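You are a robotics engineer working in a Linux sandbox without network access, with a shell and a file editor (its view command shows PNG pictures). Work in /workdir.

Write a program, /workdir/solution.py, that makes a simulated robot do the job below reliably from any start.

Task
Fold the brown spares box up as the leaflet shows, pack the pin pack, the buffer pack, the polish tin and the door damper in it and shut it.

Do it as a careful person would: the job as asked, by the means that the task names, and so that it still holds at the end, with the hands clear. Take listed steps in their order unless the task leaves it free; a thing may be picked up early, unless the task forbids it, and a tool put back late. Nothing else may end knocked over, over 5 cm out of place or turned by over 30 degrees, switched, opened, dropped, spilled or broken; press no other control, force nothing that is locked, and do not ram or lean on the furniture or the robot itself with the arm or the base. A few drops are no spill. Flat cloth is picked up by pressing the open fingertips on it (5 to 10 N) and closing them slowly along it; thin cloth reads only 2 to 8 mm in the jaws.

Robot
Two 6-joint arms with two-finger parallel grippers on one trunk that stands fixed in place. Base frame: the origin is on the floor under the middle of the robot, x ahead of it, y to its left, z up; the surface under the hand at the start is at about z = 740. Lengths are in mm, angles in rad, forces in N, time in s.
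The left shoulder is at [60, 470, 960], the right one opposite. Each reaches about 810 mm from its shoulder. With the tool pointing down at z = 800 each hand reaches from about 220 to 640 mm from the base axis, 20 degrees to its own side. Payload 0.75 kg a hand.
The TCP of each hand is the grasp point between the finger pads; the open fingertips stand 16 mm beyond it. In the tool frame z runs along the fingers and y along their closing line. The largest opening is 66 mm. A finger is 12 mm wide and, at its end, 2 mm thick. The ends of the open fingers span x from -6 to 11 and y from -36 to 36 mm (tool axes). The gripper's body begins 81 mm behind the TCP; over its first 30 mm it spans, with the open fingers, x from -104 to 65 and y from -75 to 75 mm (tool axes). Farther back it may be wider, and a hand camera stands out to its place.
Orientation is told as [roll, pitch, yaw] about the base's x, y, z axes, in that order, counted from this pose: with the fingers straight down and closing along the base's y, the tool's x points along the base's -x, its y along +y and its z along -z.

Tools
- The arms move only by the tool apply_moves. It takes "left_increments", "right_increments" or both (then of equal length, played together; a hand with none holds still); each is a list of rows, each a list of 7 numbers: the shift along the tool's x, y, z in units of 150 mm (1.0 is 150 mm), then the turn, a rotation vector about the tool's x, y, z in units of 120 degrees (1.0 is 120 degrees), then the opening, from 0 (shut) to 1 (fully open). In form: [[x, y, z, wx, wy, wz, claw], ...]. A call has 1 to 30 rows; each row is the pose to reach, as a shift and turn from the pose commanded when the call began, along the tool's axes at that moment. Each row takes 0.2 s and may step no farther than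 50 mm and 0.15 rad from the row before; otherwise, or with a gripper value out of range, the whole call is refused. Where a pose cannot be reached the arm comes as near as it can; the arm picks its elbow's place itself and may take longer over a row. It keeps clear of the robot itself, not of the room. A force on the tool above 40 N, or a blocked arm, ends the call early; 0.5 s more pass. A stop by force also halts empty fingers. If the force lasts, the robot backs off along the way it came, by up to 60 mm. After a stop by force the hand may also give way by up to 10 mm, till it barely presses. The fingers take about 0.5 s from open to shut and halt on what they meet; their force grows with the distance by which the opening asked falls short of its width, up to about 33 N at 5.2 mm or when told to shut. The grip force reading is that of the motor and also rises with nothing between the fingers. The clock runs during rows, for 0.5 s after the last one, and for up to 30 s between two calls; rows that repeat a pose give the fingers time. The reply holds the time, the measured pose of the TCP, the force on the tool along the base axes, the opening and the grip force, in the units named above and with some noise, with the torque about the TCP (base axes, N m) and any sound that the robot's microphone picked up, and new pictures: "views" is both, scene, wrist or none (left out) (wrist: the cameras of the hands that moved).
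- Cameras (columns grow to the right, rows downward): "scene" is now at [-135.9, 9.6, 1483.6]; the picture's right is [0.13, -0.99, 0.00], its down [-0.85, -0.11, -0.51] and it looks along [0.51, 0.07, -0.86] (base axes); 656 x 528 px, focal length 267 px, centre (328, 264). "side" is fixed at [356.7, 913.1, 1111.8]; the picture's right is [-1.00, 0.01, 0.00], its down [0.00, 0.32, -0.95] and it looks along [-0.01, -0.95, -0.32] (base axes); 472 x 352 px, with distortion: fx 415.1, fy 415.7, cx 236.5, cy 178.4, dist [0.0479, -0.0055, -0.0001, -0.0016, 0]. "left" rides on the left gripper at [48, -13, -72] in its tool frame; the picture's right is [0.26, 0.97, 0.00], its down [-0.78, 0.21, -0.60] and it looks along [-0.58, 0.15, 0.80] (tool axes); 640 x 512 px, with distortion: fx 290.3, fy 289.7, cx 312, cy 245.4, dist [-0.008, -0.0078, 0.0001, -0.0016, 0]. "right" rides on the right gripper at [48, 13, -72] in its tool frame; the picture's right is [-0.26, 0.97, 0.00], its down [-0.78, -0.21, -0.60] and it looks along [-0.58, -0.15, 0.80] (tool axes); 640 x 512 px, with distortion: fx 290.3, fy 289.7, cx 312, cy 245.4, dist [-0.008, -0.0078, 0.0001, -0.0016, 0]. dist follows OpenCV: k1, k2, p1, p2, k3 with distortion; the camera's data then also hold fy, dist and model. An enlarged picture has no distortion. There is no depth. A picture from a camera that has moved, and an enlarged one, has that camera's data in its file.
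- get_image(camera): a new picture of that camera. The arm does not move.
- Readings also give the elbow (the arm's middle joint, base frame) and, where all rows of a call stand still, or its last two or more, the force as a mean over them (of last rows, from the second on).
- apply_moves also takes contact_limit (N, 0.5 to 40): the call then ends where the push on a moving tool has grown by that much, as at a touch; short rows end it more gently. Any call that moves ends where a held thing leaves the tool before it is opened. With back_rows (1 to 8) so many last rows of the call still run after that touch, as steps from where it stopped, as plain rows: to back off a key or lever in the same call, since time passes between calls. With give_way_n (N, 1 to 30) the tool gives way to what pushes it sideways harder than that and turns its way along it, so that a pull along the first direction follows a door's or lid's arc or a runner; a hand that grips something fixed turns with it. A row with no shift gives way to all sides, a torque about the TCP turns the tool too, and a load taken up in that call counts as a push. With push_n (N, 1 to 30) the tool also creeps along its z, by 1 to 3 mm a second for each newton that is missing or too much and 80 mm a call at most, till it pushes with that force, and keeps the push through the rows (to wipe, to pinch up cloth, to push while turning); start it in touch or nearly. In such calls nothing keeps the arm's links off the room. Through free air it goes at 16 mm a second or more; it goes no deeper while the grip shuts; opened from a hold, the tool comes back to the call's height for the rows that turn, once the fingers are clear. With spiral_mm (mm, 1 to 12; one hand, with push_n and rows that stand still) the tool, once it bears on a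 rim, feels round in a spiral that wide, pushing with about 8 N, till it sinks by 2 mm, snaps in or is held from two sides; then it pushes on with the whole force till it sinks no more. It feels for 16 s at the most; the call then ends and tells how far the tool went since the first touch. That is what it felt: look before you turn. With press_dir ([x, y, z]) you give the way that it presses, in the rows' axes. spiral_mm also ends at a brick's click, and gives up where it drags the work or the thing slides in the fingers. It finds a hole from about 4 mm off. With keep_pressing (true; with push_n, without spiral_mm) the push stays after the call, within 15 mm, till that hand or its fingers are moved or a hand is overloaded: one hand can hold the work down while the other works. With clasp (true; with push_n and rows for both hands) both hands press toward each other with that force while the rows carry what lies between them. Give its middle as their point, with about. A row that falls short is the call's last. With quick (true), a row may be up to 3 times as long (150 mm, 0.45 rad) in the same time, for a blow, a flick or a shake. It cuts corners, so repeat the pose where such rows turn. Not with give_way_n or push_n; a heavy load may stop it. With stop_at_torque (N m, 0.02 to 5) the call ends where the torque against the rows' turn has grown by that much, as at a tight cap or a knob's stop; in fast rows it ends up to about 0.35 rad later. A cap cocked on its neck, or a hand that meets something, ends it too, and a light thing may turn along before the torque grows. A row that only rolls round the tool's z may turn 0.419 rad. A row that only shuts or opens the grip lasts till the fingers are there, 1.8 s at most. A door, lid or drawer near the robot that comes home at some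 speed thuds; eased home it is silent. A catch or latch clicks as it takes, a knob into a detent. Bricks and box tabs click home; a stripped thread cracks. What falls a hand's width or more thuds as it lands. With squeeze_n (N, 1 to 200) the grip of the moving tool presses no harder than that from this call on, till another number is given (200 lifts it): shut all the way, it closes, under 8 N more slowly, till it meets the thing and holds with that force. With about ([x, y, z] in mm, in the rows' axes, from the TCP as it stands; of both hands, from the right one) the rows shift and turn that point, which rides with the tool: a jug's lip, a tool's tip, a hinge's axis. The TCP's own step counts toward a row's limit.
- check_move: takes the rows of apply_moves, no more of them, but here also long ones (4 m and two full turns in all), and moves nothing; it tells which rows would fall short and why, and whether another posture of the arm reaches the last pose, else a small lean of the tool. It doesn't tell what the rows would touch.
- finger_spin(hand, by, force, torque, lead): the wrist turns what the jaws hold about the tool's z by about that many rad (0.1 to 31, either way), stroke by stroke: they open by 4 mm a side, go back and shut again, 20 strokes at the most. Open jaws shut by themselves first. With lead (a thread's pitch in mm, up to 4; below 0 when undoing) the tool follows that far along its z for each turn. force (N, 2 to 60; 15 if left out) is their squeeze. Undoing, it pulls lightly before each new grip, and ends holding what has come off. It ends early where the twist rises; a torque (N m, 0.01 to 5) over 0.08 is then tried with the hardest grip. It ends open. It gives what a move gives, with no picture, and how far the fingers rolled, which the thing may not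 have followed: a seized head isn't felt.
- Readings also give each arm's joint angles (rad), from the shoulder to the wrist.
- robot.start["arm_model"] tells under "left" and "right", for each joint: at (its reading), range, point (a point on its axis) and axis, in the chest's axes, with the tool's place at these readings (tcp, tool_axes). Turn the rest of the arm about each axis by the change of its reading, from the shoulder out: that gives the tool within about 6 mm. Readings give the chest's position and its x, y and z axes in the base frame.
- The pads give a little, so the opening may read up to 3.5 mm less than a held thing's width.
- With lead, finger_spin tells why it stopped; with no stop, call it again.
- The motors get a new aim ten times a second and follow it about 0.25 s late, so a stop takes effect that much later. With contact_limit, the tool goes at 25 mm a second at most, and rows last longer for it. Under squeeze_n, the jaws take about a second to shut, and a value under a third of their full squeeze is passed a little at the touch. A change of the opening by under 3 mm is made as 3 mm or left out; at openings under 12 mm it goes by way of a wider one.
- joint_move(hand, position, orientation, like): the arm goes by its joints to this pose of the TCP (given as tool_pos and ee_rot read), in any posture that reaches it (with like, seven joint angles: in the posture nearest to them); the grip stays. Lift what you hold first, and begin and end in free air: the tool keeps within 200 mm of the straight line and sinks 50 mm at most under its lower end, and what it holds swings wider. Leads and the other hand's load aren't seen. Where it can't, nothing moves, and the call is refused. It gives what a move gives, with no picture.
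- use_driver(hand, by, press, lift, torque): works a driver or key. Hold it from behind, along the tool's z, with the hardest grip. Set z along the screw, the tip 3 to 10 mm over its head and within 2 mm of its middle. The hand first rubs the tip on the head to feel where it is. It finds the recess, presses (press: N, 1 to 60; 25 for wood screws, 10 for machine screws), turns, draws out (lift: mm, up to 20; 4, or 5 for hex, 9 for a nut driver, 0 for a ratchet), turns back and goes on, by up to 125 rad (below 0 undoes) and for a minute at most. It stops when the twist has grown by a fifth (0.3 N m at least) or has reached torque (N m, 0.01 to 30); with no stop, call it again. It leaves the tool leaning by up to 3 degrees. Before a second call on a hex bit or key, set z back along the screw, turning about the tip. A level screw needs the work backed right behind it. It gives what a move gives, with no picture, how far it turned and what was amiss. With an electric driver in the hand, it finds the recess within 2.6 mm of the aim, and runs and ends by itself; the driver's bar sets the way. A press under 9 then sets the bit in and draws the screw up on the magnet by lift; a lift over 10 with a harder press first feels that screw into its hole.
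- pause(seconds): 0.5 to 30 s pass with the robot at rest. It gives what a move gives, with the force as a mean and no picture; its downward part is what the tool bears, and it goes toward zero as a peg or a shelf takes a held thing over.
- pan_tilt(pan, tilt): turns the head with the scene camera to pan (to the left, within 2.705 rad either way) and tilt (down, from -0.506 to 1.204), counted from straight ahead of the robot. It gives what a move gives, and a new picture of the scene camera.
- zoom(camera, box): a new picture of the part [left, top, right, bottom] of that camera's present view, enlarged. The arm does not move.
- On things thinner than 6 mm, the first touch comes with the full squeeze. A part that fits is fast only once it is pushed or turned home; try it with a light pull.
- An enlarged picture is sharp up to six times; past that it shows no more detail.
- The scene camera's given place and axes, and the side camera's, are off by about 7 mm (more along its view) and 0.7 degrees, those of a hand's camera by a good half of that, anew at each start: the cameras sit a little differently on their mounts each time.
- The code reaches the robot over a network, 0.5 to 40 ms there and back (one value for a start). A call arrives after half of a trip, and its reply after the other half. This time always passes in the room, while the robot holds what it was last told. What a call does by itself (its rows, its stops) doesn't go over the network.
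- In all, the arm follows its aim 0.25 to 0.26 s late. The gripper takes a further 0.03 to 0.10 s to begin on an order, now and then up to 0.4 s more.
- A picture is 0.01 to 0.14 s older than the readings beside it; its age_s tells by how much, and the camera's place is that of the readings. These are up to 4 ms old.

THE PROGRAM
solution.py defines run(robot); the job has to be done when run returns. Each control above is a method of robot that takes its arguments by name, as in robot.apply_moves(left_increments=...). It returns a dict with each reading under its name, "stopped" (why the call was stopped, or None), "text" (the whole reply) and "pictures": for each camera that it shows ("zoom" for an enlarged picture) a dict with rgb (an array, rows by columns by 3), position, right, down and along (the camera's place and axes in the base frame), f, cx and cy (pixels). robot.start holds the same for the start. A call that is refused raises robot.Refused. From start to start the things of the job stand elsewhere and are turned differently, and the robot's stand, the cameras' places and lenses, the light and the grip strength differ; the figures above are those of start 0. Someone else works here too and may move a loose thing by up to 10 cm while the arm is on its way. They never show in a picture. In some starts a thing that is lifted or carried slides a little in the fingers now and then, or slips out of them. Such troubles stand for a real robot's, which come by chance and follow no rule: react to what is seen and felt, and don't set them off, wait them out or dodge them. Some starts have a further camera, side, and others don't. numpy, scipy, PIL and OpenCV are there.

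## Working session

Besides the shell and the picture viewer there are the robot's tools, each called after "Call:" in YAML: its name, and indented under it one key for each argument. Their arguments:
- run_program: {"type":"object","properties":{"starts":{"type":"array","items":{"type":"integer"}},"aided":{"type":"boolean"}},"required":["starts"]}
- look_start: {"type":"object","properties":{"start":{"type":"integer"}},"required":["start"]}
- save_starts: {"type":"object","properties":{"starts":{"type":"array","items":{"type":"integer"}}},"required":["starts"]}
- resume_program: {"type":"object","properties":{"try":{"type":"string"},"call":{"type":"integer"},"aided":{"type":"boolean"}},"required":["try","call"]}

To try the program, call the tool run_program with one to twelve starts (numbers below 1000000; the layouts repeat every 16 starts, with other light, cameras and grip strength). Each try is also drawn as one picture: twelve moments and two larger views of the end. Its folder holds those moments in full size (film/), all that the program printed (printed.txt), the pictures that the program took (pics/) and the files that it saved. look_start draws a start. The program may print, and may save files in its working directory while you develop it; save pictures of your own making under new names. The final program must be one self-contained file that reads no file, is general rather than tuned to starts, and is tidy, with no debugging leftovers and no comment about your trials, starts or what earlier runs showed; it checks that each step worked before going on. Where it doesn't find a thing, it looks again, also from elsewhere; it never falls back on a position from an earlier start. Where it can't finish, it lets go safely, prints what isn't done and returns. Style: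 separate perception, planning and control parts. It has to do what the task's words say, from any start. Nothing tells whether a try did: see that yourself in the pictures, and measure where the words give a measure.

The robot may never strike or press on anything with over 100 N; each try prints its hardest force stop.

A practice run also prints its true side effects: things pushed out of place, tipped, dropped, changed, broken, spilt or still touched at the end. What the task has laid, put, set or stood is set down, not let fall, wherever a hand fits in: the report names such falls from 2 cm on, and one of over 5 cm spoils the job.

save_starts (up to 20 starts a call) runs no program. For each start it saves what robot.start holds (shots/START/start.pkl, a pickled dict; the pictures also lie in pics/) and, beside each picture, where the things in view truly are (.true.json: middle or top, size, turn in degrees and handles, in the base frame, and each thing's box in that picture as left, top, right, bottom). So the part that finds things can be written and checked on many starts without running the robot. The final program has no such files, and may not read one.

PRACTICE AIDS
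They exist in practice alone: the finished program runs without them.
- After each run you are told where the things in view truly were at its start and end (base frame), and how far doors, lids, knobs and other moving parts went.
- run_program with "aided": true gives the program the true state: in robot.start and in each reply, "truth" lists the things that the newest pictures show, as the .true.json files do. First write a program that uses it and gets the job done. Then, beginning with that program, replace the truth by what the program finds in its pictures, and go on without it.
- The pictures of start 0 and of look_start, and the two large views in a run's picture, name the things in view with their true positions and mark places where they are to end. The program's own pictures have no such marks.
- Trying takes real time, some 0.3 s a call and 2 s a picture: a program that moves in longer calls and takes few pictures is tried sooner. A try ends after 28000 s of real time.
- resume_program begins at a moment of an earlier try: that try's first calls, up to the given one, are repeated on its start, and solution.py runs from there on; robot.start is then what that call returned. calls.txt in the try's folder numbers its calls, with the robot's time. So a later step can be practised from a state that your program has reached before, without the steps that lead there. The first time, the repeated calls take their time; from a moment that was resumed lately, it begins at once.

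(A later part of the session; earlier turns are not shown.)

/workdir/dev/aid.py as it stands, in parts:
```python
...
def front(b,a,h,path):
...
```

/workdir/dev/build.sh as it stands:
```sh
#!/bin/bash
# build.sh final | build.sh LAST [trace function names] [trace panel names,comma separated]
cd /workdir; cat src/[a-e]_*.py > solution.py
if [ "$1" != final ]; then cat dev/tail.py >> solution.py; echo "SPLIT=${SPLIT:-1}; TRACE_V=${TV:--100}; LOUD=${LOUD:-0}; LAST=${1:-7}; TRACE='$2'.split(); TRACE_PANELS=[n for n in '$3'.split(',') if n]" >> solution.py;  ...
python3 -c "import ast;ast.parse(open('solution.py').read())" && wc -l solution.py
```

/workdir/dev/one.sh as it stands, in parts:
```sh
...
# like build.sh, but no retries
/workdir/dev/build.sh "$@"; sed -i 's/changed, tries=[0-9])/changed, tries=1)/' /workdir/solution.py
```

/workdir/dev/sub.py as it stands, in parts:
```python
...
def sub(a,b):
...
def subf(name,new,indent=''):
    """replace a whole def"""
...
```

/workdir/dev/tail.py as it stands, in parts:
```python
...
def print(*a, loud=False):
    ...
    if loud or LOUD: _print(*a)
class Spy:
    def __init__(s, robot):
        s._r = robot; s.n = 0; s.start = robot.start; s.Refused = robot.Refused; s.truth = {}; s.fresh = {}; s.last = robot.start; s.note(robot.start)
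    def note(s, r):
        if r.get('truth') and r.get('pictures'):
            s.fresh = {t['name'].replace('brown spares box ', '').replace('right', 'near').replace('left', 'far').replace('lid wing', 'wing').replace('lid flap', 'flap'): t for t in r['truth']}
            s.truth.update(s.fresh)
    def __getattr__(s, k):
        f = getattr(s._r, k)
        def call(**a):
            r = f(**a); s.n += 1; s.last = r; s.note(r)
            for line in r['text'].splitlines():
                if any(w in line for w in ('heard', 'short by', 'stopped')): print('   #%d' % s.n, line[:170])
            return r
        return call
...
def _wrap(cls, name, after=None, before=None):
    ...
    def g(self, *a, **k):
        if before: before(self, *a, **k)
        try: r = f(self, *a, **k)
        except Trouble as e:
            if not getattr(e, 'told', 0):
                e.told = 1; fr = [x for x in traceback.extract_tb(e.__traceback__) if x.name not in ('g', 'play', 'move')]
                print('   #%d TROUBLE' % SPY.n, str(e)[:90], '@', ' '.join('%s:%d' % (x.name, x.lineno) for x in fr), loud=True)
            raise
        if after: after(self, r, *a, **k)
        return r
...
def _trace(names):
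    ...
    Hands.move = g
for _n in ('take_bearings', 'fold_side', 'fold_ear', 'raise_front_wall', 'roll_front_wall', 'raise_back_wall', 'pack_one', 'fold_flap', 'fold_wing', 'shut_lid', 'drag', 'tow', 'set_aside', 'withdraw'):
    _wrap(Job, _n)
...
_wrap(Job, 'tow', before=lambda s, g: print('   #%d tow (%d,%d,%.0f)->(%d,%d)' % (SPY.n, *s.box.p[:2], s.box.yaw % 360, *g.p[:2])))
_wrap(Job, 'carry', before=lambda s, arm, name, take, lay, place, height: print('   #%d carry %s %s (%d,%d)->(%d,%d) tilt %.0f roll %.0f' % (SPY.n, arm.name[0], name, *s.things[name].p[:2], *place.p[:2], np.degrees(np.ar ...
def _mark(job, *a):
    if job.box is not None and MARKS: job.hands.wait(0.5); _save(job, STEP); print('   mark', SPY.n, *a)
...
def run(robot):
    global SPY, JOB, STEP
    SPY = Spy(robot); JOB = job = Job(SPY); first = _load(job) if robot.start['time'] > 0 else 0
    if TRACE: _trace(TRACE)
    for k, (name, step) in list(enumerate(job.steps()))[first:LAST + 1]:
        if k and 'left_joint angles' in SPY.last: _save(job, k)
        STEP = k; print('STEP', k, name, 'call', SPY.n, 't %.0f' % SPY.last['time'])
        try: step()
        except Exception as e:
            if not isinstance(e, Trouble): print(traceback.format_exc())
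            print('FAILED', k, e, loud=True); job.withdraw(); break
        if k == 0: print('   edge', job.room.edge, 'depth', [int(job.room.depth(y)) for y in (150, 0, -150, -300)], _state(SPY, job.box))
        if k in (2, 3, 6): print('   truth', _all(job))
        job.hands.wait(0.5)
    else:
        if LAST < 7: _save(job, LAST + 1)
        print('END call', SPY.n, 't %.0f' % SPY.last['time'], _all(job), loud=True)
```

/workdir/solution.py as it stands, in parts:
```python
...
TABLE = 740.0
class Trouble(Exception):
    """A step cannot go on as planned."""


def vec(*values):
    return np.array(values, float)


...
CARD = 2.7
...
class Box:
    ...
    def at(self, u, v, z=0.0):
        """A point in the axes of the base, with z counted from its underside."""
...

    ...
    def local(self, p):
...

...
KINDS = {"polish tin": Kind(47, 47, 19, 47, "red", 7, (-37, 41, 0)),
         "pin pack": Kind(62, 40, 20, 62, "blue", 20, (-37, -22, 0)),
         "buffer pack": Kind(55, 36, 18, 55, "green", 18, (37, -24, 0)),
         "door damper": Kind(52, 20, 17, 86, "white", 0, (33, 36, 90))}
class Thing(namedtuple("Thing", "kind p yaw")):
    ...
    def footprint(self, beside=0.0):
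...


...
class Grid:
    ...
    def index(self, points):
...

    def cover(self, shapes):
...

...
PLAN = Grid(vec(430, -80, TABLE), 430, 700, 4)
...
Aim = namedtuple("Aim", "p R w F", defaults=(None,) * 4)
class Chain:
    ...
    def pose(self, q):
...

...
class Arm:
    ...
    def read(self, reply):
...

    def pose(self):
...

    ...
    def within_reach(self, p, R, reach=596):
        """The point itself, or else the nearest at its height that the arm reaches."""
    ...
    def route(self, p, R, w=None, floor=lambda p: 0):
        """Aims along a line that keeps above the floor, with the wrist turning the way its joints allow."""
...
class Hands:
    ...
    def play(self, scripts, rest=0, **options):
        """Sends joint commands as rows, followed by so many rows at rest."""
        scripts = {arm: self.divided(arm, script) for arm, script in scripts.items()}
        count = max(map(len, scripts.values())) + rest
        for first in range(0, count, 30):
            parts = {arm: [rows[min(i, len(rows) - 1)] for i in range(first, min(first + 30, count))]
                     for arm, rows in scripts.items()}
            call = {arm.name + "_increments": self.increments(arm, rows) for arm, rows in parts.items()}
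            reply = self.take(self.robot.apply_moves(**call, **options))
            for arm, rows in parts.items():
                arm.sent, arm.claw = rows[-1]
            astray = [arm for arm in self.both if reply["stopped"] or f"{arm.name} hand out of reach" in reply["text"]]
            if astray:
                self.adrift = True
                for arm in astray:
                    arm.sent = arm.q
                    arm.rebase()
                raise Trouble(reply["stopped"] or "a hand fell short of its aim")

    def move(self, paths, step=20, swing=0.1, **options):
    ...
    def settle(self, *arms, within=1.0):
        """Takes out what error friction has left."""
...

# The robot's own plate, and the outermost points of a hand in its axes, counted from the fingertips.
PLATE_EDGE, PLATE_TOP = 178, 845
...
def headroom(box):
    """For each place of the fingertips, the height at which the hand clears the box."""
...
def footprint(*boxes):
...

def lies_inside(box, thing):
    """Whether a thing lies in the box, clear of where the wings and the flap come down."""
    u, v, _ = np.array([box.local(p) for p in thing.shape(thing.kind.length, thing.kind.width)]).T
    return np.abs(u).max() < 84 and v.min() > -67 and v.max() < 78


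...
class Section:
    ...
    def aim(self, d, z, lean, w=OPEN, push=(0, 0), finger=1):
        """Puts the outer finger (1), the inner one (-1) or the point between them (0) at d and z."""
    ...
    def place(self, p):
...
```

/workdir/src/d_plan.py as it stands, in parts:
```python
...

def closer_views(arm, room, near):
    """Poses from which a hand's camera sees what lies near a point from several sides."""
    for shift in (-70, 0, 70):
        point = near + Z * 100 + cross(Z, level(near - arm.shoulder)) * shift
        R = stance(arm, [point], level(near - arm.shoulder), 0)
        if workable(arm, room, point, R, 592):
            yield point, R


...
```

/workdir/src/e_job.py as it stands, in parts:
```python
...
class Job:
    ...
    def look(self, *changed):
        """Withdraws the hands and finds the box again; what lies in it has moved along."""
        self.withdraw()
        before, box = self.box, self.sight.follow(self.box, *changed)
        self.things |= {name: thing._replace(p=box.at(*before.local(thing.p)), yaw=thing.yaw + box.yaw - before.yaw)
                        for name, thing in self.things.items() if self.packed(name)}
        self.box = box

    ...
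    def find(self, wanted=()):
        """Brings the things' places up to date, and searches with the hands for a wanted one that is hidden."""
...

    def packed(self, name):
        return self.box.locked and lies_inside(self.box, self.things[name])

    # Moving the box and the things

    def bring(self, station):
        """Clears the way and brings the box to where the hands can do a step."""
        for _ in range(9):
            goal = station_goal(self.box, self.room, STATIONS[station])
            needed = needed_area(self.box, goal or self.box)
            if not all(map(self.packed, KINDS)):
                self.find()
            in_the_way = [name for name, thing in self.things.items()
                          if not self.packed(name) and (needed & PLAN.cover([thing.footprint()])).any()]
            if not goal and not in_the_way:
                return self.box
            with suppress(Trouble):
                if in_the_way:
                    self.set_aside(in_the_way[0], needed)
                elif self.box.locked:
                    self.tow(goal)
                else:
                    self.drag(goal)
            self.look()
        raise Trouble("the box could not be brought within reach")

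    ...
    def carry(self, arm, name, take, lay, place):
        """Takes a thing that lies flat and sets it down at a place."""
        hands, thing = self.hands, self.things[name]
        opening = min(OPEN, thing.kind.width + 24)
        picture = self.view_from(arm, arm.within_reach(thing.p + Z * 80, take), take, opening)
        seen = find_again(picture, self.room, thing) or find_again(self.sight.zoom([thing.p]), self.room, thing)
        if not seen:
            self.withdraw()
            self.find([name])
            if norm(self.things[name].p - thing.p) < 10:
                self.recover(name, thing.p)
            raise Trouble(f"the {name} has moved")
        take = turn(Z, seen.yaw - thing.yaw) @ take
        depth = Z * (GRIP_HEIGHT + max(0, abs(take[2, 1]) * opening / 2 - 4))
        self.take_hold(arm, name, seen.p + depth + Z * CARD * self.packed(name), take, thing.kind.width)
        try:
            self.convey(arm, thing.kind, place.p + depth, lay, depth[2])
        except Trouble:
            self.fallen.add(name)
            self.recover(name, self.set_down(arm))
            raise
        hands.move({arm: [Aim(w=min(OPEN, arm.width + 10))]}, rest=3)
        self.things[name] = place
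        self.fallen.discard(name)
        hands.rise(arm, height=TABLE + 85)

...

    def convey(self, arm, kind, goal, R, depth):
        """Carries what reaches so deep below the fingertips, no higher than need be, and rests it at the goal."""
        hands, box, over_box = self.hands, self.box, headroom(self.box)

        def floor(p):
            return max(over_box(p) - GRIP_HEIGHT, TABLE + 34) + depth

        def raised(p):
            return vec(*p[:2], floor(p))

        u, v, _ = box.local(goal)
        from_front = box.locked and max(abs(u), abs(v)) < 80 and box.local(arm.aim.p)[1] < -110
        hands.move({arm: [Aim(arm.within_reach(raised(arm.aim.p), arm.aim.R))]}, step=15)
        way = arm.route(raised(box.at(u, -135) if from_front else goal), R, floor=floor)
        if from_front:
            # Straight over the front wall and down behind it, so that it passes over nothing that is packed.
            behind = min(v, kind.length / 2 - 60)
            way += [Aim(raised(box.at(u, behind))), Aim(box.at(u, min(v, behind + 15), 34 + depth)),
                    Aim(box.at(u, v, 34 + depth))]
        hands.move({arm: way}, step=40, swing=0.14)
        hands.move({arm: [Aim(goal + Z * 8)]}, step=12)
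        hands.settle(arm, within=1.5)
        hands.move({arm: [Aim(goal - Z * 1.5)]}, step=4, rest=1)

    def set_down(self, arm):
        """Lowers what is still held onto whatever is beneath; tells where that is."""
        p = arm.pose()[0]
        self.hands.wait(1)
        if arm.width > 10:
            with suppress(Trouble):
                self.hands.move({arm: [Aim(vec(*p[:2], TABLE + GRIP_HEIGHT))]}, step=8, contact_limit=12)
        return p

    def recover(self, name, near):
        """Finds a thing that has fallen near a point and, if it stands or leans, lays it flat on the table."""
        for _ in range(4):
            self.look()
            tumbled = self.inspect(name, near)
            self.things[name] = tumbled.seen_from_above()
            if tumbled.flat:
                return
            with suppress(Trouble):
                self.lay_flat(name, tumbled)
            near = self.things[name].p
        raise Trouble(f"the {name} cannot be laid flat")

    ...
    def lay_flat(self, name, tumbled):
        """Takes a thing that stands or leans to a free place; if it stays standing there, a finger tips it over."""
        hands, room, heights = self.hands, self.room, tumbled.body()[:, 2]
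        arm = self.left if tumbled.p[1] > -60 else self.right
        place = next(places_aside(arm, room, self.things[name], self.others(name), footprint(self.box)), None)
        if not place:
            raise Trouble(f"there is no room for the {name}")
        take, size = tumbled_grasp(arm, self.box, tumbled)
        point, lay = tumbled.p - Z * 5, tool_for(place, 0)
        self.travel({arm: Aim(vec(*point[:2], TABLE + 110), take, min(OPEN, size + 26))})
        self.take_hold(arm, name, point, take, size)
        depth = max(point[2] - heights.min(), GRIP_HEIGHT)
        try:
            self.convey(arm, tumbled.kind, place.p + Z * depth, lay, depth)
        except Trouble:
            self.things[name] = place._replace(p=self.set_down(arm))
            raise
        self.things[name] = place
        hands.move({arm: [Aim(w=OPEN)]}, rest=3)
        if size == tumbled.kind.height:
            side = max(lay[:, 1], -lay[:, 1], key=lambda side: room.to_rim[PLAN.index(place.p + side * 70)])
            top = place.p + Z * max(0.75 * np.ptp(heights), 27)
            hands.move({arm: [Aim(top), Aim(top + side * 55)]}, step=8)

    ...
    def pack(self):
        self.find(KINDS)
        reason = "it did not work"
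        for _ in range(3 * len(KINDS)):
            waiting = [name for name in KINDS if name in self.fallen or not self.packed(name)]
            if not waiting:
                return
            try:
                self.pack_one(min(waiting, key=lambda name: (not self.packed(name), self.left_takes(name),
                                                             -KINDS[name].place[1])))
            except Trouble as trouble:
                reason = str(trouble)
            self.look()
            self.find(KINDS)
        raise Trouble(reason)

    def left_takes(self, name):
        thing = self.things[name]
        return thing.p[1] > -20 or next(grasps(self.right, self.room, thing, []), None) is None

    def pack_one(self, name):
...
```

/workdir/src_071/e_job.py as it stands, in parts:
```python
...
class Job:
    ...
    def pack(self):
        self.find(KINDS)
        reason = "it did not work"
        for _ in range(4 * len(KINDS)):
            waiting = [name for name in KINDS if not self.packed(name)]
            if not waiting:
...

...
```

```bash
cd /workdir && PYTHONPATH=dev python3 - <<'EOF'
from sub import *
sub('''# The robot's own plate, and''','''# How far above a thing's underside the fingertips take it.
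GRIP_HEIGHT = 7.5
# The robot's own plate, and''')
sub('''    """A step cannot go on as planned."""
''','''    """A step cannot go on as planned."""


class Slip(Trouble):
    """A thing has slipped out of the fingers."""
''')
sub('''                raise Trouble(reply["stopped"] or "a hand fell short of its aim")''','''                reason = reply["stopped"] or "a hand fell short of its aim"
                raise (Slip if "left the tool" in reason else Trouble)(reason)''')
subf('set_down','''    def set_down(self, arm):
        """Lowers what is held onto whatever is beneath."""
        self.hands.move({arm: [Aim(vec(*arm.aim.p[:2], TABLE + GRIP_HEIGHT))]}, step=8, contact_limit=12)
''','    ')
sub('''            self.fallen.add(name)
            self.recover(name, self.set_down(arm))
''','''            self.fallen.add(name)
            self.recover(name, arm.pose()[0])
''')
sub('''        try:
            self.convey(arm, tumbled.kind, place.p + Z * depth, lay, depth)
        except Trouble:
            self.things[name] = place._replace(p=self.set_down(arm))
            raise
        self.things[name] = place
''','''        try:
            self.convey(arm, tumbled.kind, place.p + Z * depth, lay, depth)
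        finally:
            self.things[name] = place._replace(p=vec(*arm.pose()[0][:2], TABLE))
''')
subf('convey','''    def convey(self, arm, kind, goal, R, depth):
        """Carries what reaches so deep below the fingertips and rests it at the goal, or else wherever it is."""
        hands = self.hands
        try:
            hands.move({arm: carry_way(arm, self.box, kind, goal, R, depth)}, step=40, swing=0.14)
            hands.move({arm: [Aim(goal + Z * 8)]}, step=12)
            hands.settle(arm, within=1.5)
            hands.move({arm: [Aim(goal - Z * 1.5)]}, step=4, rest=1)
        except Trouble as trouble:
            if not isinstance(trouble, Slip):
                hands.move({arm: [Aim(vec(*arm.aim.p[:2], TABLE + depth))]}, step=8, contact_limit=12)
            raise
''','    ')
s=open('src/e_job.py').read()
a=s.index('    def set_down(self, arm):'); b=s.index('    def recover(self')
open('src/e_job.py','w').write(s[:a]+s[b:])
sub('''def closer_views(arm, room, near):''','''def carry_way(arm, box, kind, goal, R, depth):
    """Aims that take what reaches so deep below the fingertips to above the goal, no higher than need be."""
    over_box, low = headroom(box), 34 + depth

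    def floor(p):
        return max(over_box(p) - GRIP_HEIGHT + depth, TABLE + low)

    def raised(p):
        return vec(*p[:2], floor(p))

    lifted = copy(arm)
    lifted.aim = arm.aim._replace(p=arm.within_reach(raised(arm.aim.p), arm.aim.R))
    lift = [Aim(p) for p in np.linspace(arm.aim.p, lifted.aim.p, 4)[1:]]
    u, v, _ = box.local(goal)
    if not (within_walls(box, goal) and box.local(arm.aim.p)[1] < -110):
        return lift + lifted.route(raised(goal), R, floor=floor)
    # Straight over the front wall and down behind it, so that it passes over nothing that is packed.
    behind = min(v, kind.length / 2 - 60)
    return [*lift, *lifted.route(raised(box.at(u, -135)), R, floor=floor), Aim(raised(box.at(u, behind))),
            Aim(box.at(u, min(v, behind + 15), low)), Aim(box.at(u, v, low))]


def closer_views(arm, room, near):''')
sub('''def lies_inside(box, thing):''','''def within_walls(box, p):
    u, v, _ = box.local(p)
    return box.locked and abs(u) < 96 and abs(v) < 78


def lies_inside(box, thing):''')
subf('packed','''    def packed(self, name):
        return self.box.locked and name not in self.fallen and lies_inside(self.box, self.things[name])

    def loose(self):
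        """The things that are not in the box."""
        return {name: thing for name, thing in self.things.items() if not within_walls(self.box, thing.p)}
''','    ')
sub('''for name, thing in self.things.items() if self.packed(name)}''','''for name, thing in self.things.items() if within_walls(before, thing.p)}''')
sub('''            if not all(map(self.packed, KINDS)):
                self.find()
            in_the_way = [name for name, thing in self.things.items()
                          if not self.packed(name) and (needed & PLAN.cover([thing.footprint()])).any()]
''','''            if self.loose():
                self.find()
            in_the_way = [name for name, thing in self.loose().items()
                          if (needed & PLAN.cover([thing.footprint()])).any()]
''')
sub('''Z * CARD * self.packed(name)''','''Z * CARD * within_walls(self.box, seen.p)''')
sub('''[name for name in KINDS if name in self.fallen or not self.packed(name)]''','''[name for name in KINDS if not self.packed(name)]''')
sub('''self.pack_one(min(waiting, key=lambda name: (not self.packed(name), self.left_takes(name),
                                                             -KINDS[name].place[1])))''','''self.pack_one(min(waiting, key=self.turn_of))''')
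sub('''    def left_takes(self, name):''','''    def turn_of(self, name):
        """First what lies amiss in the box, then what the right hand has to take; the back row before the front."""
        return name in self.loose(), self.left_takes(name), -KINDS[name].place[1]

    def left_takes(self, name):''')
s=open('dev/tail.py').read()
s=s.replace("lay, place, height:","lay, place:")
s=s.replace("""' '.join('%s:%d' % (x.name, x.lineno) for x in fr), loud=True)""","""' '.join('%s:%d' % (x.name, x.lineno) for x in fr), loud=len(TOLD) < 6); TOLD.append(1)
                if len(TOLD) > 25: raise SystemError('too many troubles')""")
s=s.replace("class Spy:","TOLD = []\nclass Spy:")
s=s.replace("'set_aside', 'withdraw'):","'set_aside', 'withdraw', 'convey', 'lay_flat', 'recover'):")
s=s.replace("def _mark(job","""def _seen(s, r, name, near):
    t = SPY.truth.get(name, {}); print('   #%d inspect' % SPY.n, name, r.p, 'L', r.R[:, 0], 'T', r.R[:, 2], 'flat' if r.flat else 'TUMBLED', '| truth', t.get('centre'), t.get('yaw'), t.get('tilt'), loud=True)
_wrap(Job, 'inspect', after=_seen)
def _mark(job""")
s=s.replace("    if TRACE: _trace(TRACE)\n","    if TRACE: _trace(TRACE)\n    STEP = first; START = int(os.getcwd().split('start')[-1]); exec(HOOK, globals(), locals())\n")
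open('dev/tail.py','w').write(s)
s=open('dev/build.sh').read()
s=s.replace(">> solution.py; fi",""">> solution.py; echo "HOOK = r'''$HOOK'''" >> solution.py; fi""")
open('dev/build.sh','w').write(s)
EOF
python3 dev/dry.py -q 0 1 9 12 2>&1 | tail -8 | cut -c1-200; sed -n '514,528p' runs/071_start1/calls.txt | tr '\n' ';';  sed -n '586,595p' runs/071_start12/calls.txt | tr '\n' ';'
```

```text
    ^^^^^^^^^^^^^^^^^^^^^^^^^^^^^^^^^^^^^^^^^^^^^
  File "solution.py", line 1895, in pack_one
    job.hands.clicks = d['clicks']; job.hands.adrift = False; job.sight.overview = Picture.__new__(Picture); job.sight.overview.__dict__ = d['over']; job.sight.place = d['place']
            ^^^^^^^^^^^^^^^^^^^^^^^^^^^^
  File "/workdir/dev/dry.py", line 68, in g
    after(*a,**k)
    ~~~~~^^^^^^^^
TypeError: dry.<locals>.<lambda>() missing 1 required positional argument: 'height'
514 822.7 s apply_moves;515 824.5 s apply_moves;516 827.6 s apply_moves;517 828.3 s joint_move;518 829.1 s joint_move;519 829.1 s zoom;520 829.4 s zoom;521 829.7 s zoom;522 833.1 s apply_moves;523 834.0 s apply_moves;524 834.0 s get_image;525 837.1 s apply_moves;526 837.2 s zoom;527 842.2 s apply_moves;528 843.1 s apply_moves;586 926.0 s apply_moves;587 927.3 s apply_moves;588 928.4 s apply_moves;589 931.6 s apply_moves;590 932.4 s joint_move;591 933.1 s joint_move;592 933.1 s zoom;593 933.4 s zoom;594 933.8 s zoom;595 938.7 s apply_moves;
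```

```bash
cd /workdir; ls; wc -l src/*.py; cat dev/dry.py; cat dev/build.sh; cat dev/tail.py
```

```text
dev
pics
runs
shots
solution.py
src
src_071
start0
state
  269 src/a_model.py
  418 src/b_sight.py
  288 src/c_control.py
  305 src/d_plan.py
  734 src/e_job.py
 2014 total
"""Kinematic dry run of the whole job on the 16 layouts, without the simulator."""
import sys,pickle,json,glob,time
src=''.join(open(f).read() for f in sorted(glob.glob('/workdir/src/[a-e]_*.py'))); exec(compile(src,'solution.py','exec'))
import traceback
class Rb:
    Refused=KeyError
def layout(s):
    T={}
    for f in glob.glob(f'/workdir/shots/{s}/pics/*.true.json'):
        d=json.load(open(f)); d=d if isinstance(d,list) else d.get('things',d)
        for t in d: T[t['name']]=t
    return T
def room_of(s):
    import os
    f=f'/workdir/runs/045_start{s}/'
    if os.path.exists(f):
        d=pickle.load(open(f+'data.pkl','rb')); l,r,place,p,yaw=pickle.load(open(f+'cal.pkl','rb')); return Room(Picture(d['table'],place),FLAT.placed(*p[:2],yaw))
    r=room_of(3); r.standing[:]=False; r.to_standing[:]=999; return r
from scipy.optimize import nnls
def hull(a,q,w):
    p,R=a.chain.pose(q); pts=np.vstack([HAND,[(0,w/2+2,0),(0,-w/2-2,0),(30,30,-216),(30,-30,-216),(-30,30,-216),(-30,-30,-216)]]); return p+pts@R.T
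_i=np.arange(6000)+.5; _z=1-2*_i/6000; DIRS=np.array([np.sqrt(1-_z*_z)*np.cos(_i*2.39996),np.sqrt(1-_z*_z)*np.sin(_i*2.39996),_z]); DIRS=DIRS[:,DIRS[1]>-0.3]
def apart(A,B): return np.max((A@DIRS).min(0)-(B@DIRS).max(0))
NEG=float(__import__('os').environ.get('NEG',0)); CL=float(__import__('os').environ.get('CL',25))
def dry(s,only=None):
    near={}
    rb=Rb(); rb.start=pickle.load(open(f'/workdir/shots/{s}/start.pkl','rb')); job=Job(rb); T=layout(s); b=T['brown spares box']; H=job.hands; log=[]; calls=[0]
    job.box=FLAT.placed(*b['centre'][:2],b['yaw']); job.room=room_of(s); job.things={n:Thing(KINDS[n],vec(*T[n]['centre'][:2],TABLE),T[n]['yaw']) for n in KINDS}
    def play(scripts,rest=0,**o):
        calls[0]+=1; fr=sys._getframe(2); fr=fr.f_back if fr.f_code.co_name in('travel','rise') else fr; at='%s:%d'%(fr.f_code.co_name,fr.f_lineno)
        for i in range(max(map(len,scripts.values()))):
            qs=[(a,*(scripts[a][min(i,len(scripts[a])-1)] if a in scripts else (a.sent,a.claw))) for a in H.both]
            if fr.f_code.co_name=='crease' and scripts.get(H.right): qs[1]=(H.right,qs[1][1]+H.right.strain(qs[1][1],H.right.aim.F*(1.8 if fr.f_locals['length']>50 else .6)),qs[1][2])
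            if abs(qs[0][0].chain.pose(qs[0][1])[0][1]-qs[1][0].chain.pose(qs[1][1])[0][1])<330:
                f2=fr
                while f2 and not f2.f_code.co_name.startswith(('fold_','roll_f','raise_b','shut_l','drag','withd')): f2=f2.f_back
                k=(f2.f_code.co_name.split('_')[-1]+f2.f_locals.get('side','')+f2.f_locals.get('end','')) if f2 else at; near[k]=min(near.get(k,(999,)),(apart(hull(*qs[0]),hull(*qs[1])),at))
        for a,rows in scripts.items():
            for q,w in rows:
                p,R=a.chain.pose(q); hl=p+HAND@R.T
                if (q<a.chain.limits[0]+.03).any() or (q>a.chain.limits[1]-.03).any(): log.append('LIMIT %s %s j%s'%(a.name[0],at,[(int(j),int(np.sign(q[j]))) for j in np.flatnonzero((q<a.chain.limits[0]+.03)|(q>a.chain.limits[1]-.03))]))
                if ((hl[:,0]<170)&(hl[:,2]<835)).any(): log.append('PLATE %s %s'%(a.name[0],at))
                if job.room.to_standing[PLAN.index(hl-np.outer(hl[:,2]-TABLE,X/4))][hl[:,2]<1000].min(initial=9)<1: log.append('LEAFLET %s %s'%(a.name[0],at))
            a.sent,a.claw=rows[-1]; a.q=a.joints(a.aim.p,a.aim.R,a.sent); a.width=a.claw if a.claw else held[0]; a.force=-a.aim.F
    held=[5]; moved=[]
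    H.play=play; H.settle=lambda *a,**k:0; H.wait=lambda s:0; H.resync=lambda:0
    def bear(arm,force,tries=0): arm.aim=arm.aim._replace(F=-force*Z); H.clicks+=1
    H.bear=bear
    job.sight.confirm=lambda b,*a:b; job.find=lambda wanted=():0; job.sight.from_hand=lambda a:0
    globals()['find_things']=lambda p,r:job.things; globals()['find_again']=lambda p,r,t:t
    def follow(box,*groups):
        changed={k:v for g in groups for k,v in g.items() if v!=20}
        if moved: box=moved.pop()
        if changed.get('back wall')==92: return box
        for n in changed or ():
            if n in ('back wall','lid') and len(changed)>2: continue
            if not job.box.locked or n not in LOCKED: box=box.folded({n:{'flap':55,'front wall':38,'wall top':3,'inner wall':0,'back wall':max(30,box.angles['back wall']),'lid':max(12,box.angles['lid'])}.get(n,100 if 'wing' in n else 89)})
        if NEG and 'side' in ''.join(changed): box=box.folded({n:-NEG for n in carried_by(list(changed)[0])[1:]})
        return box
    job.sight.follow=follow
    def spy(name,after):
        f=getattr(job,name)
        def g(*a,**k):
            if name=='carry': held[0]=job.things[a[1]].kind.width; src=job.things[a[1]].p
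            try: f(*a,**k)
            except Trouble as e: log.append('TROUBLE %s %s'%(e,[x.name+str(x.lineno) for x in traceback.extract_tb(e.__traceback__)][1:4])); raise
            finally: held[0]=5
            after(*a,**k)
        setattr(job,name,g)
    def dragged(goal):
        st,sp=plan_drag(H.both,job.room,job.box,goal); job.box=st; log.append('drag%d(%d,%d)'%(len(sp),*st.p[:2]))
    def towed(goal):
        moved.append(goal); log.append('tow(%d,%d)'%tuple(goal.p[:2]))
    spy('drag',dragged); spy('tow',towed)
    spy('carry',lambda arm,n,take,lay,place,height: log.append('%s:%s%s t%.0f r%.0f'%(arm.name[0],n[:3],'(%d,%d)'%tuple(place.p[:2]) if height<60 else '',np.degrees(np.arccos(-take[2,2])),abs(np.degrees(np.arcsin(take[2,1]))))))
    for n in ('fold_side','fold_ear','roll_front_wall','raise_back_wall','fold_flap','fold_wing','shut_lid','set_aside'): spy(n,lambda *a:0)
    job.withdraw()
    if only:
        try: only(job)
        except Trouble as e: log.append('FAILED '+str(e))
        return near,list(dict.fromkeys(log))
    try:
        for name,step in job.steps()[1:]: step()
    except Trouble as e: log.append('FAILED '+name+str(e))
    print(s,calls,'; '.join(l for l in dict.fromkeys(log) if '-q' not in sys.argv or l[0].isupper()),'|',*['%s=%d@%s'%(k,*v) for k,v in near.items() if v[0]<CL],flush=True)
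if __name__=='__main__':
    for s in [int(a) for a in sys.argv[1:] if a.isdigit()]: dry(s)
#!/bin/bash
# build.sh final | build.sh LAST [trace function names] [trace panel names,comma separated]
cd /workdir; cat src/[a-e]_*.py > solution.py
if [ "$1" != final ]; then cat dev/tail.py >> solution.py; echo "SPLIT=${SPLIT:-1}; TRACE_V=${TV:--100}; LOUD=${LOUD:-0}; LAST=${1:-7}; TRACE='$2'.split(); TRACE_PANELS=[n for n in '$3'.split(',') if n]" >> solution.py; echo "HOOK = r'''$HOOK'''" >> solution.py; fi
python3 -c "import ast;ast.parse(open('solution.py').read())" && wc -l solution.py


# ================= debug tail
import os, pickle, sys, time as _time, traceback
np.set_printoptions(precision=1, suppress=True, linewidth=200)
_print = print
def print(*a, loud=False):
    with open('log.txt', 'a') as f: _print(*a, file=f)
    if loud or LOUD: _print(*a)
TOLD = []
class Spy:
    def __init__(s, robot):
        s._r = robot; s.n = 0; s.start = robot.start; s.Refused = robot.Refused; s.truth = {}; s.fresh = {}; s.last = robot.start; s.note(robot.start)
    def note(s, r):
        if r.get('truth') and r.get('pictures'):
            s.fresh = {t['name'].replace('brown spares box ', '').replace('right', 'near').replace('left', 'far').replace('lid wing', 'wing').replace('lid flap', 'flap'): t for t in r['truth']}
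            s.truth.update(s.fresh)
    def __getattr__(s, k):
        f = getattr(s._r, k)
        def call(**a):
            r = f(**a); s.n += 1; s.last = r; s.note(r)
            for line in r['text'].splitlines():
                if any(w in line for w in ('heard', 'short by', 'stopped')): print('   #%d' % s.n, line[:170])
            return r
        return call
SHORT = {n: ''.join(w[0] for w in n.split()) if ' ' in n else n[:2] for n in PANELS}
SHORT.update({'near wing': 'nwg', 'far wing': 'fwg', 'front wall': 'FW', 'back wall': 'BW', 'wall top': 'top', 'inner wall': 'IW'})
def _state(spy, box):
    t = spy.truth.get('brown spares box'); out = '(%d,%d,%.0f)' % (*box.p[:2], box.yaw % 360)
    if t: out += ' err(%d,%d,%.0f%s)' % (*(box.p[:2] - t['centre'][:2]), wrap(box.yaw - t['yaw']), ' TILT%d' % t['tilt'] if t['tilt'] > 1 else '')
    for n, a in box.angles.items():
        g = spy.fresh.get(n, {}).get('now')
        if 'tab' not in n and (abs(a) > 4 or abs(g or 0) > 4) and not (n in LOCKED and a == LOCKED[n] and abs(a - (g or a)) < 8):
            out += ' %s %.0f' % (SHORT[n], a) + ('' if g is None or abs(g - a) < 2.5 else '/%.0f' % g)
    return out
def _wrap(cls, name, after=None, before=None):
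    f = getattr(cls, name)
    def g(self, *a, **k):
        if before: before(self, *a, **k)
        try: r = f(self, *a, **k)
        except Trouble as e:
            if not getattr(e, 'told', 0):
                e.told = 1; fr = [x for x in traceback.extract_tb(e.__traceback__) if x.name not in ('g', 'play', 'move')]
                print('   #%d TROUBLE' % SPY.n, str(e)[:90], '@', ' '.join('%s:%d' % (x.name, x.lineno) for x in fr), loud=len(TOLD) < 6); TOLD.append(1)
                if len(TOLD) > 25: raise SystemError('too many troubles')
            raise
        if after: after(self, r, *a, **k)
        return r
    setattr(cls, name, g)
def _follow(self, r, box, *changed):
    if changed: print('   #%d see' % SPY.n, _state(SPY, r))
    if self.place: pickle.dump((SPY.last['pictures']['zoom'], self.place, (box.p, box.R, box.angles), changed, SPY.fresh), open('follow%04d.pkl' % SPY.n, 'wb'))
_wrap(Sight, 'follow', _follow)
STATE = '/workdir/state'
def _key(r): return '%s_%.1f' % (os.getcwd().split('start')[-1], r['time'])
def _nearest(r):
    s = os.getcwd().split('start')[-1] + '_'
    return min((f for f in os.listdir(STATE) if f.startswith(s)), key=lambda f: abs(float(f[len(s):-4]) - r['time']))
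def _save(job, step):
    os.makedirs(STATE, exist_ok=True)
    pickle.dump(dict(n=SPY.n, step=step, arms=[(a.errors, a.sent, a.claw, tuple(a.aim)) for a in job.hands.both], clicks=job.hands.clicks, over={k: (v if k != 'rgb' else np.zeros(v.shape, np.uint8)[..., :1]) for k, v in job.sight.overview.__dict__.items()}, place=job.sight.place,
        box=(job.box.p, job.box.R, job.box.angles), room=job.room.__dict__, things={n: (t.p, t.yaw) for n, t in job.things.items()}, locked=job.box.locked), open(f'{STATE}/{_key(SPY.last)}.pkl', 'wb'))
def _load(job):
    d = pickle.load(open(f'{STATE}/{_nearest(SPY.start)}', 'rb')); SPY.n = d['n']
    for a, (e, s, c, aim) in zip(job.hands.both, d['arms']): a.errors, a.sent, a.claw, a.aim = e, s, c, Aim(*aim)
    job.hands.clicks = d['clicks']; job.hands.adrift = False; job.sight.overview = Picture.__new__(Picture); job.sight.overview.__dict__ = d['over']; job.sight.place = d['place']
    job.box = Box(*d['box']); job.room = Room.__new__(Room); job.room.__dict__ = d['room']; job.things = {n: Thing(KINDS[n], *t) for n, t in d['things'].items()}
    if d['locked']: job.box = job.box.folded(LOCKED)
    return d['step']
def _trace(names):
    f = _move
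    def g(self, paths, *a, **k):
        fr = sys._getframe(1); L = fr.f_locals
        if fr.f_code.co_name == 'crease' and 'now' in L: L['cut'].__dict__.setdefault('log', []).append('%d@%d' % (L['now'], L['force']))
        if not (fr.f_code.co_name in names and JOB.box): return f(self, paths, *a, **k)
        n = max(map(len, paths.values())) if SPLIT else 1
        for i in range(n):
            f(self, {arm: aims[i:i + 1] for arm, aims in paths.items() if aims[i:]} if SPLIT else paths, *a, **k)
            JOB.sight.zoom([JOB.box.at(0, TRACE_V, 30)]); t = SPY.truth['brown spares box']
            print('  #%d %s:%d' % (SPY.n, fr.f_code.co_name[:9], fr.f_lineno), *['%s %.0f' % (SHORT[n], SPY.fresh[n]['now']) for n in TRACE_PANELS if n in SPY.fresh], '|', *['%s(%d %d %d) F(%d %d %d) w%.0f' % (a.name[0], *JOB.box.local(a.pose()[0]), *(JOB.box.R.T @ a.force), a.width) for a in paths], '|', *np.int32(t['centre'][:2]), int(t['yaw']) % 360, *(['T%d' % t['tilt']] if t['tilt'] > 1 else []))
    Hands.move = g
for _n in ('take_bearings', 'fold_side', 'fold_ear', 'raise_front_wall', 'roll_front_wall', 'raise_back_wall', 'pack_one', 'fold_flap', 'fold_wing', 'shut_lid', 'drag', 'tow', 'set_aside', 'withdraw', 'convey', 'lay_flat', 'recover'):
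    _wrap(Job, _n)
_wrap(Job, 'drag', before=lambda s, g: print('   #%d drag (%d,%d,%.0f)->(%d,%d)' % (SPY.n, *s.box.p[:2], s.box.yaw % 360, *g.p[:2])))
_wrap(Job, 'tow', before=lambda s, g: print('   #%d tow (%d,%d,%.0f)->(%d,%d)' % (SPY.n, *s.box.p[:2], s.box.yaw % 360, *g.p[:2])))
_wrap(Job, 'carry', before=lambda s, arm, name, take, lay, place: print('   #%d carry %s %s (%d,%d)->(%d,%d) tilt %.0f roll %.0f' % (SPY.n, arm.name[0], name, *s.things[name].p[:2], *place.p[:2], np.degrees(np.arccos(-take[2, 2])), np.degrees(np.arcsin(take[2, 1])))))
def _seen(s, r, name, near):
    t = SPY.truth.get(name, {}); print('   #%d inspect' % SPY.n, name, r.p, 'L', r.R[:, 0], 'T', r.R[:, 2], 'flat' if r.flat else 'TUMBLED', '| truth', t.get('centre'), t.get('yaw'), t.get('tilt'), loud=True)
_wrap(Job, 'inspect', after=_seen)
def _mark(job, *a):
    if job.box is not None and MARKS: job.hands.wait(0.5); _save(job, STEP); print('   mark', SPY.n, *a)
for _n in ('fold_side', 'fold_ear', 'fold_flap', 'fold_wing', 'shut_lid', 'roll_front_wall'):
    _wrap(Job, _n, before=_mark)
MARKS = True
def _all(job):
    got = {}
    if not SPY.truth: return ''
    for v in (-110, 0, 110, 260):
        job.sight.zoom([job.box.at(0, v)]); got.update(SPY.fresh)
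    return ' '.join('%s %.0f' % (SHORT[n], got[n]['now']) for n in PANELS if n in got and abs(got[n].get('now', 0)) > 3) + ' | ' + ' '.join('%s(%d,%d,%d%s)' % (n[:3], *job.box.local(vec(*got[n]['centre'])), ' T%d' % got[n]['tilt'] if got[n]['tilt'] > 5 else '') for n in KINDS if n in got and job.box.locked)
_move = Hands.move
def _crease(self, paths, *a, **k):
    fr = sys._getframe(1); L = fr.f_locals
    if fr.f_code.co_name == 'crease' and 'now' in L: L['cut'].__dict__.setdefault('log', []).append('%d@%d' % (L['now'], L['force']))
    _move(self, paths, *a, **k)
Hands.move = _crease
_wrap(Job, 'crease', after=lambda s, r, name, cut, *a, **k: print('      crease', name, *getattr(cut, 'log', [])))
def run(robot):
    global SPY, JOB, STEP
    SPY = Spy(robot); JOB = job = Job(SPY); first = _load(job) if robot.start['time'] > 0 else 0
    if TRACE: _trace(TRACE)
    STEP = first; START = int(os.getcwd().split('start')[-1]); exec(HOOK, globals(), locals())
    for k, (name, step) in list(enumerate(job.steps()))[first:LAST + 1]:
        if k and 'left_joint angles' in SPY.last: _save(job, k)
        STEP = k; print('STEP', k, name, 'call', SPY.n, 't %.0f' % SPY.last['time'])
        try: step()
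        except Exception as e:
            if not isinstance(e, Trouble): print(traceback.format_exc())
            print('FAILED', k, e, loud=True); job.withdraw(); break
        if k == 0: print('   edge', job.room.edge, 'depth', [int(job.room.depth(y)) for y in (150, 0, -150, -300)], _state(SPY, job.box))
        if k in (2, 3, 6): print('   truth', _all(job))
        job.hands.wait(0.5)
    else:
        if LAST < 7: _save(job, LAST + 1)
        print('END call', SPY.n, 't %.0f' % SPY.last['time'], _all(job), loud=True)
```

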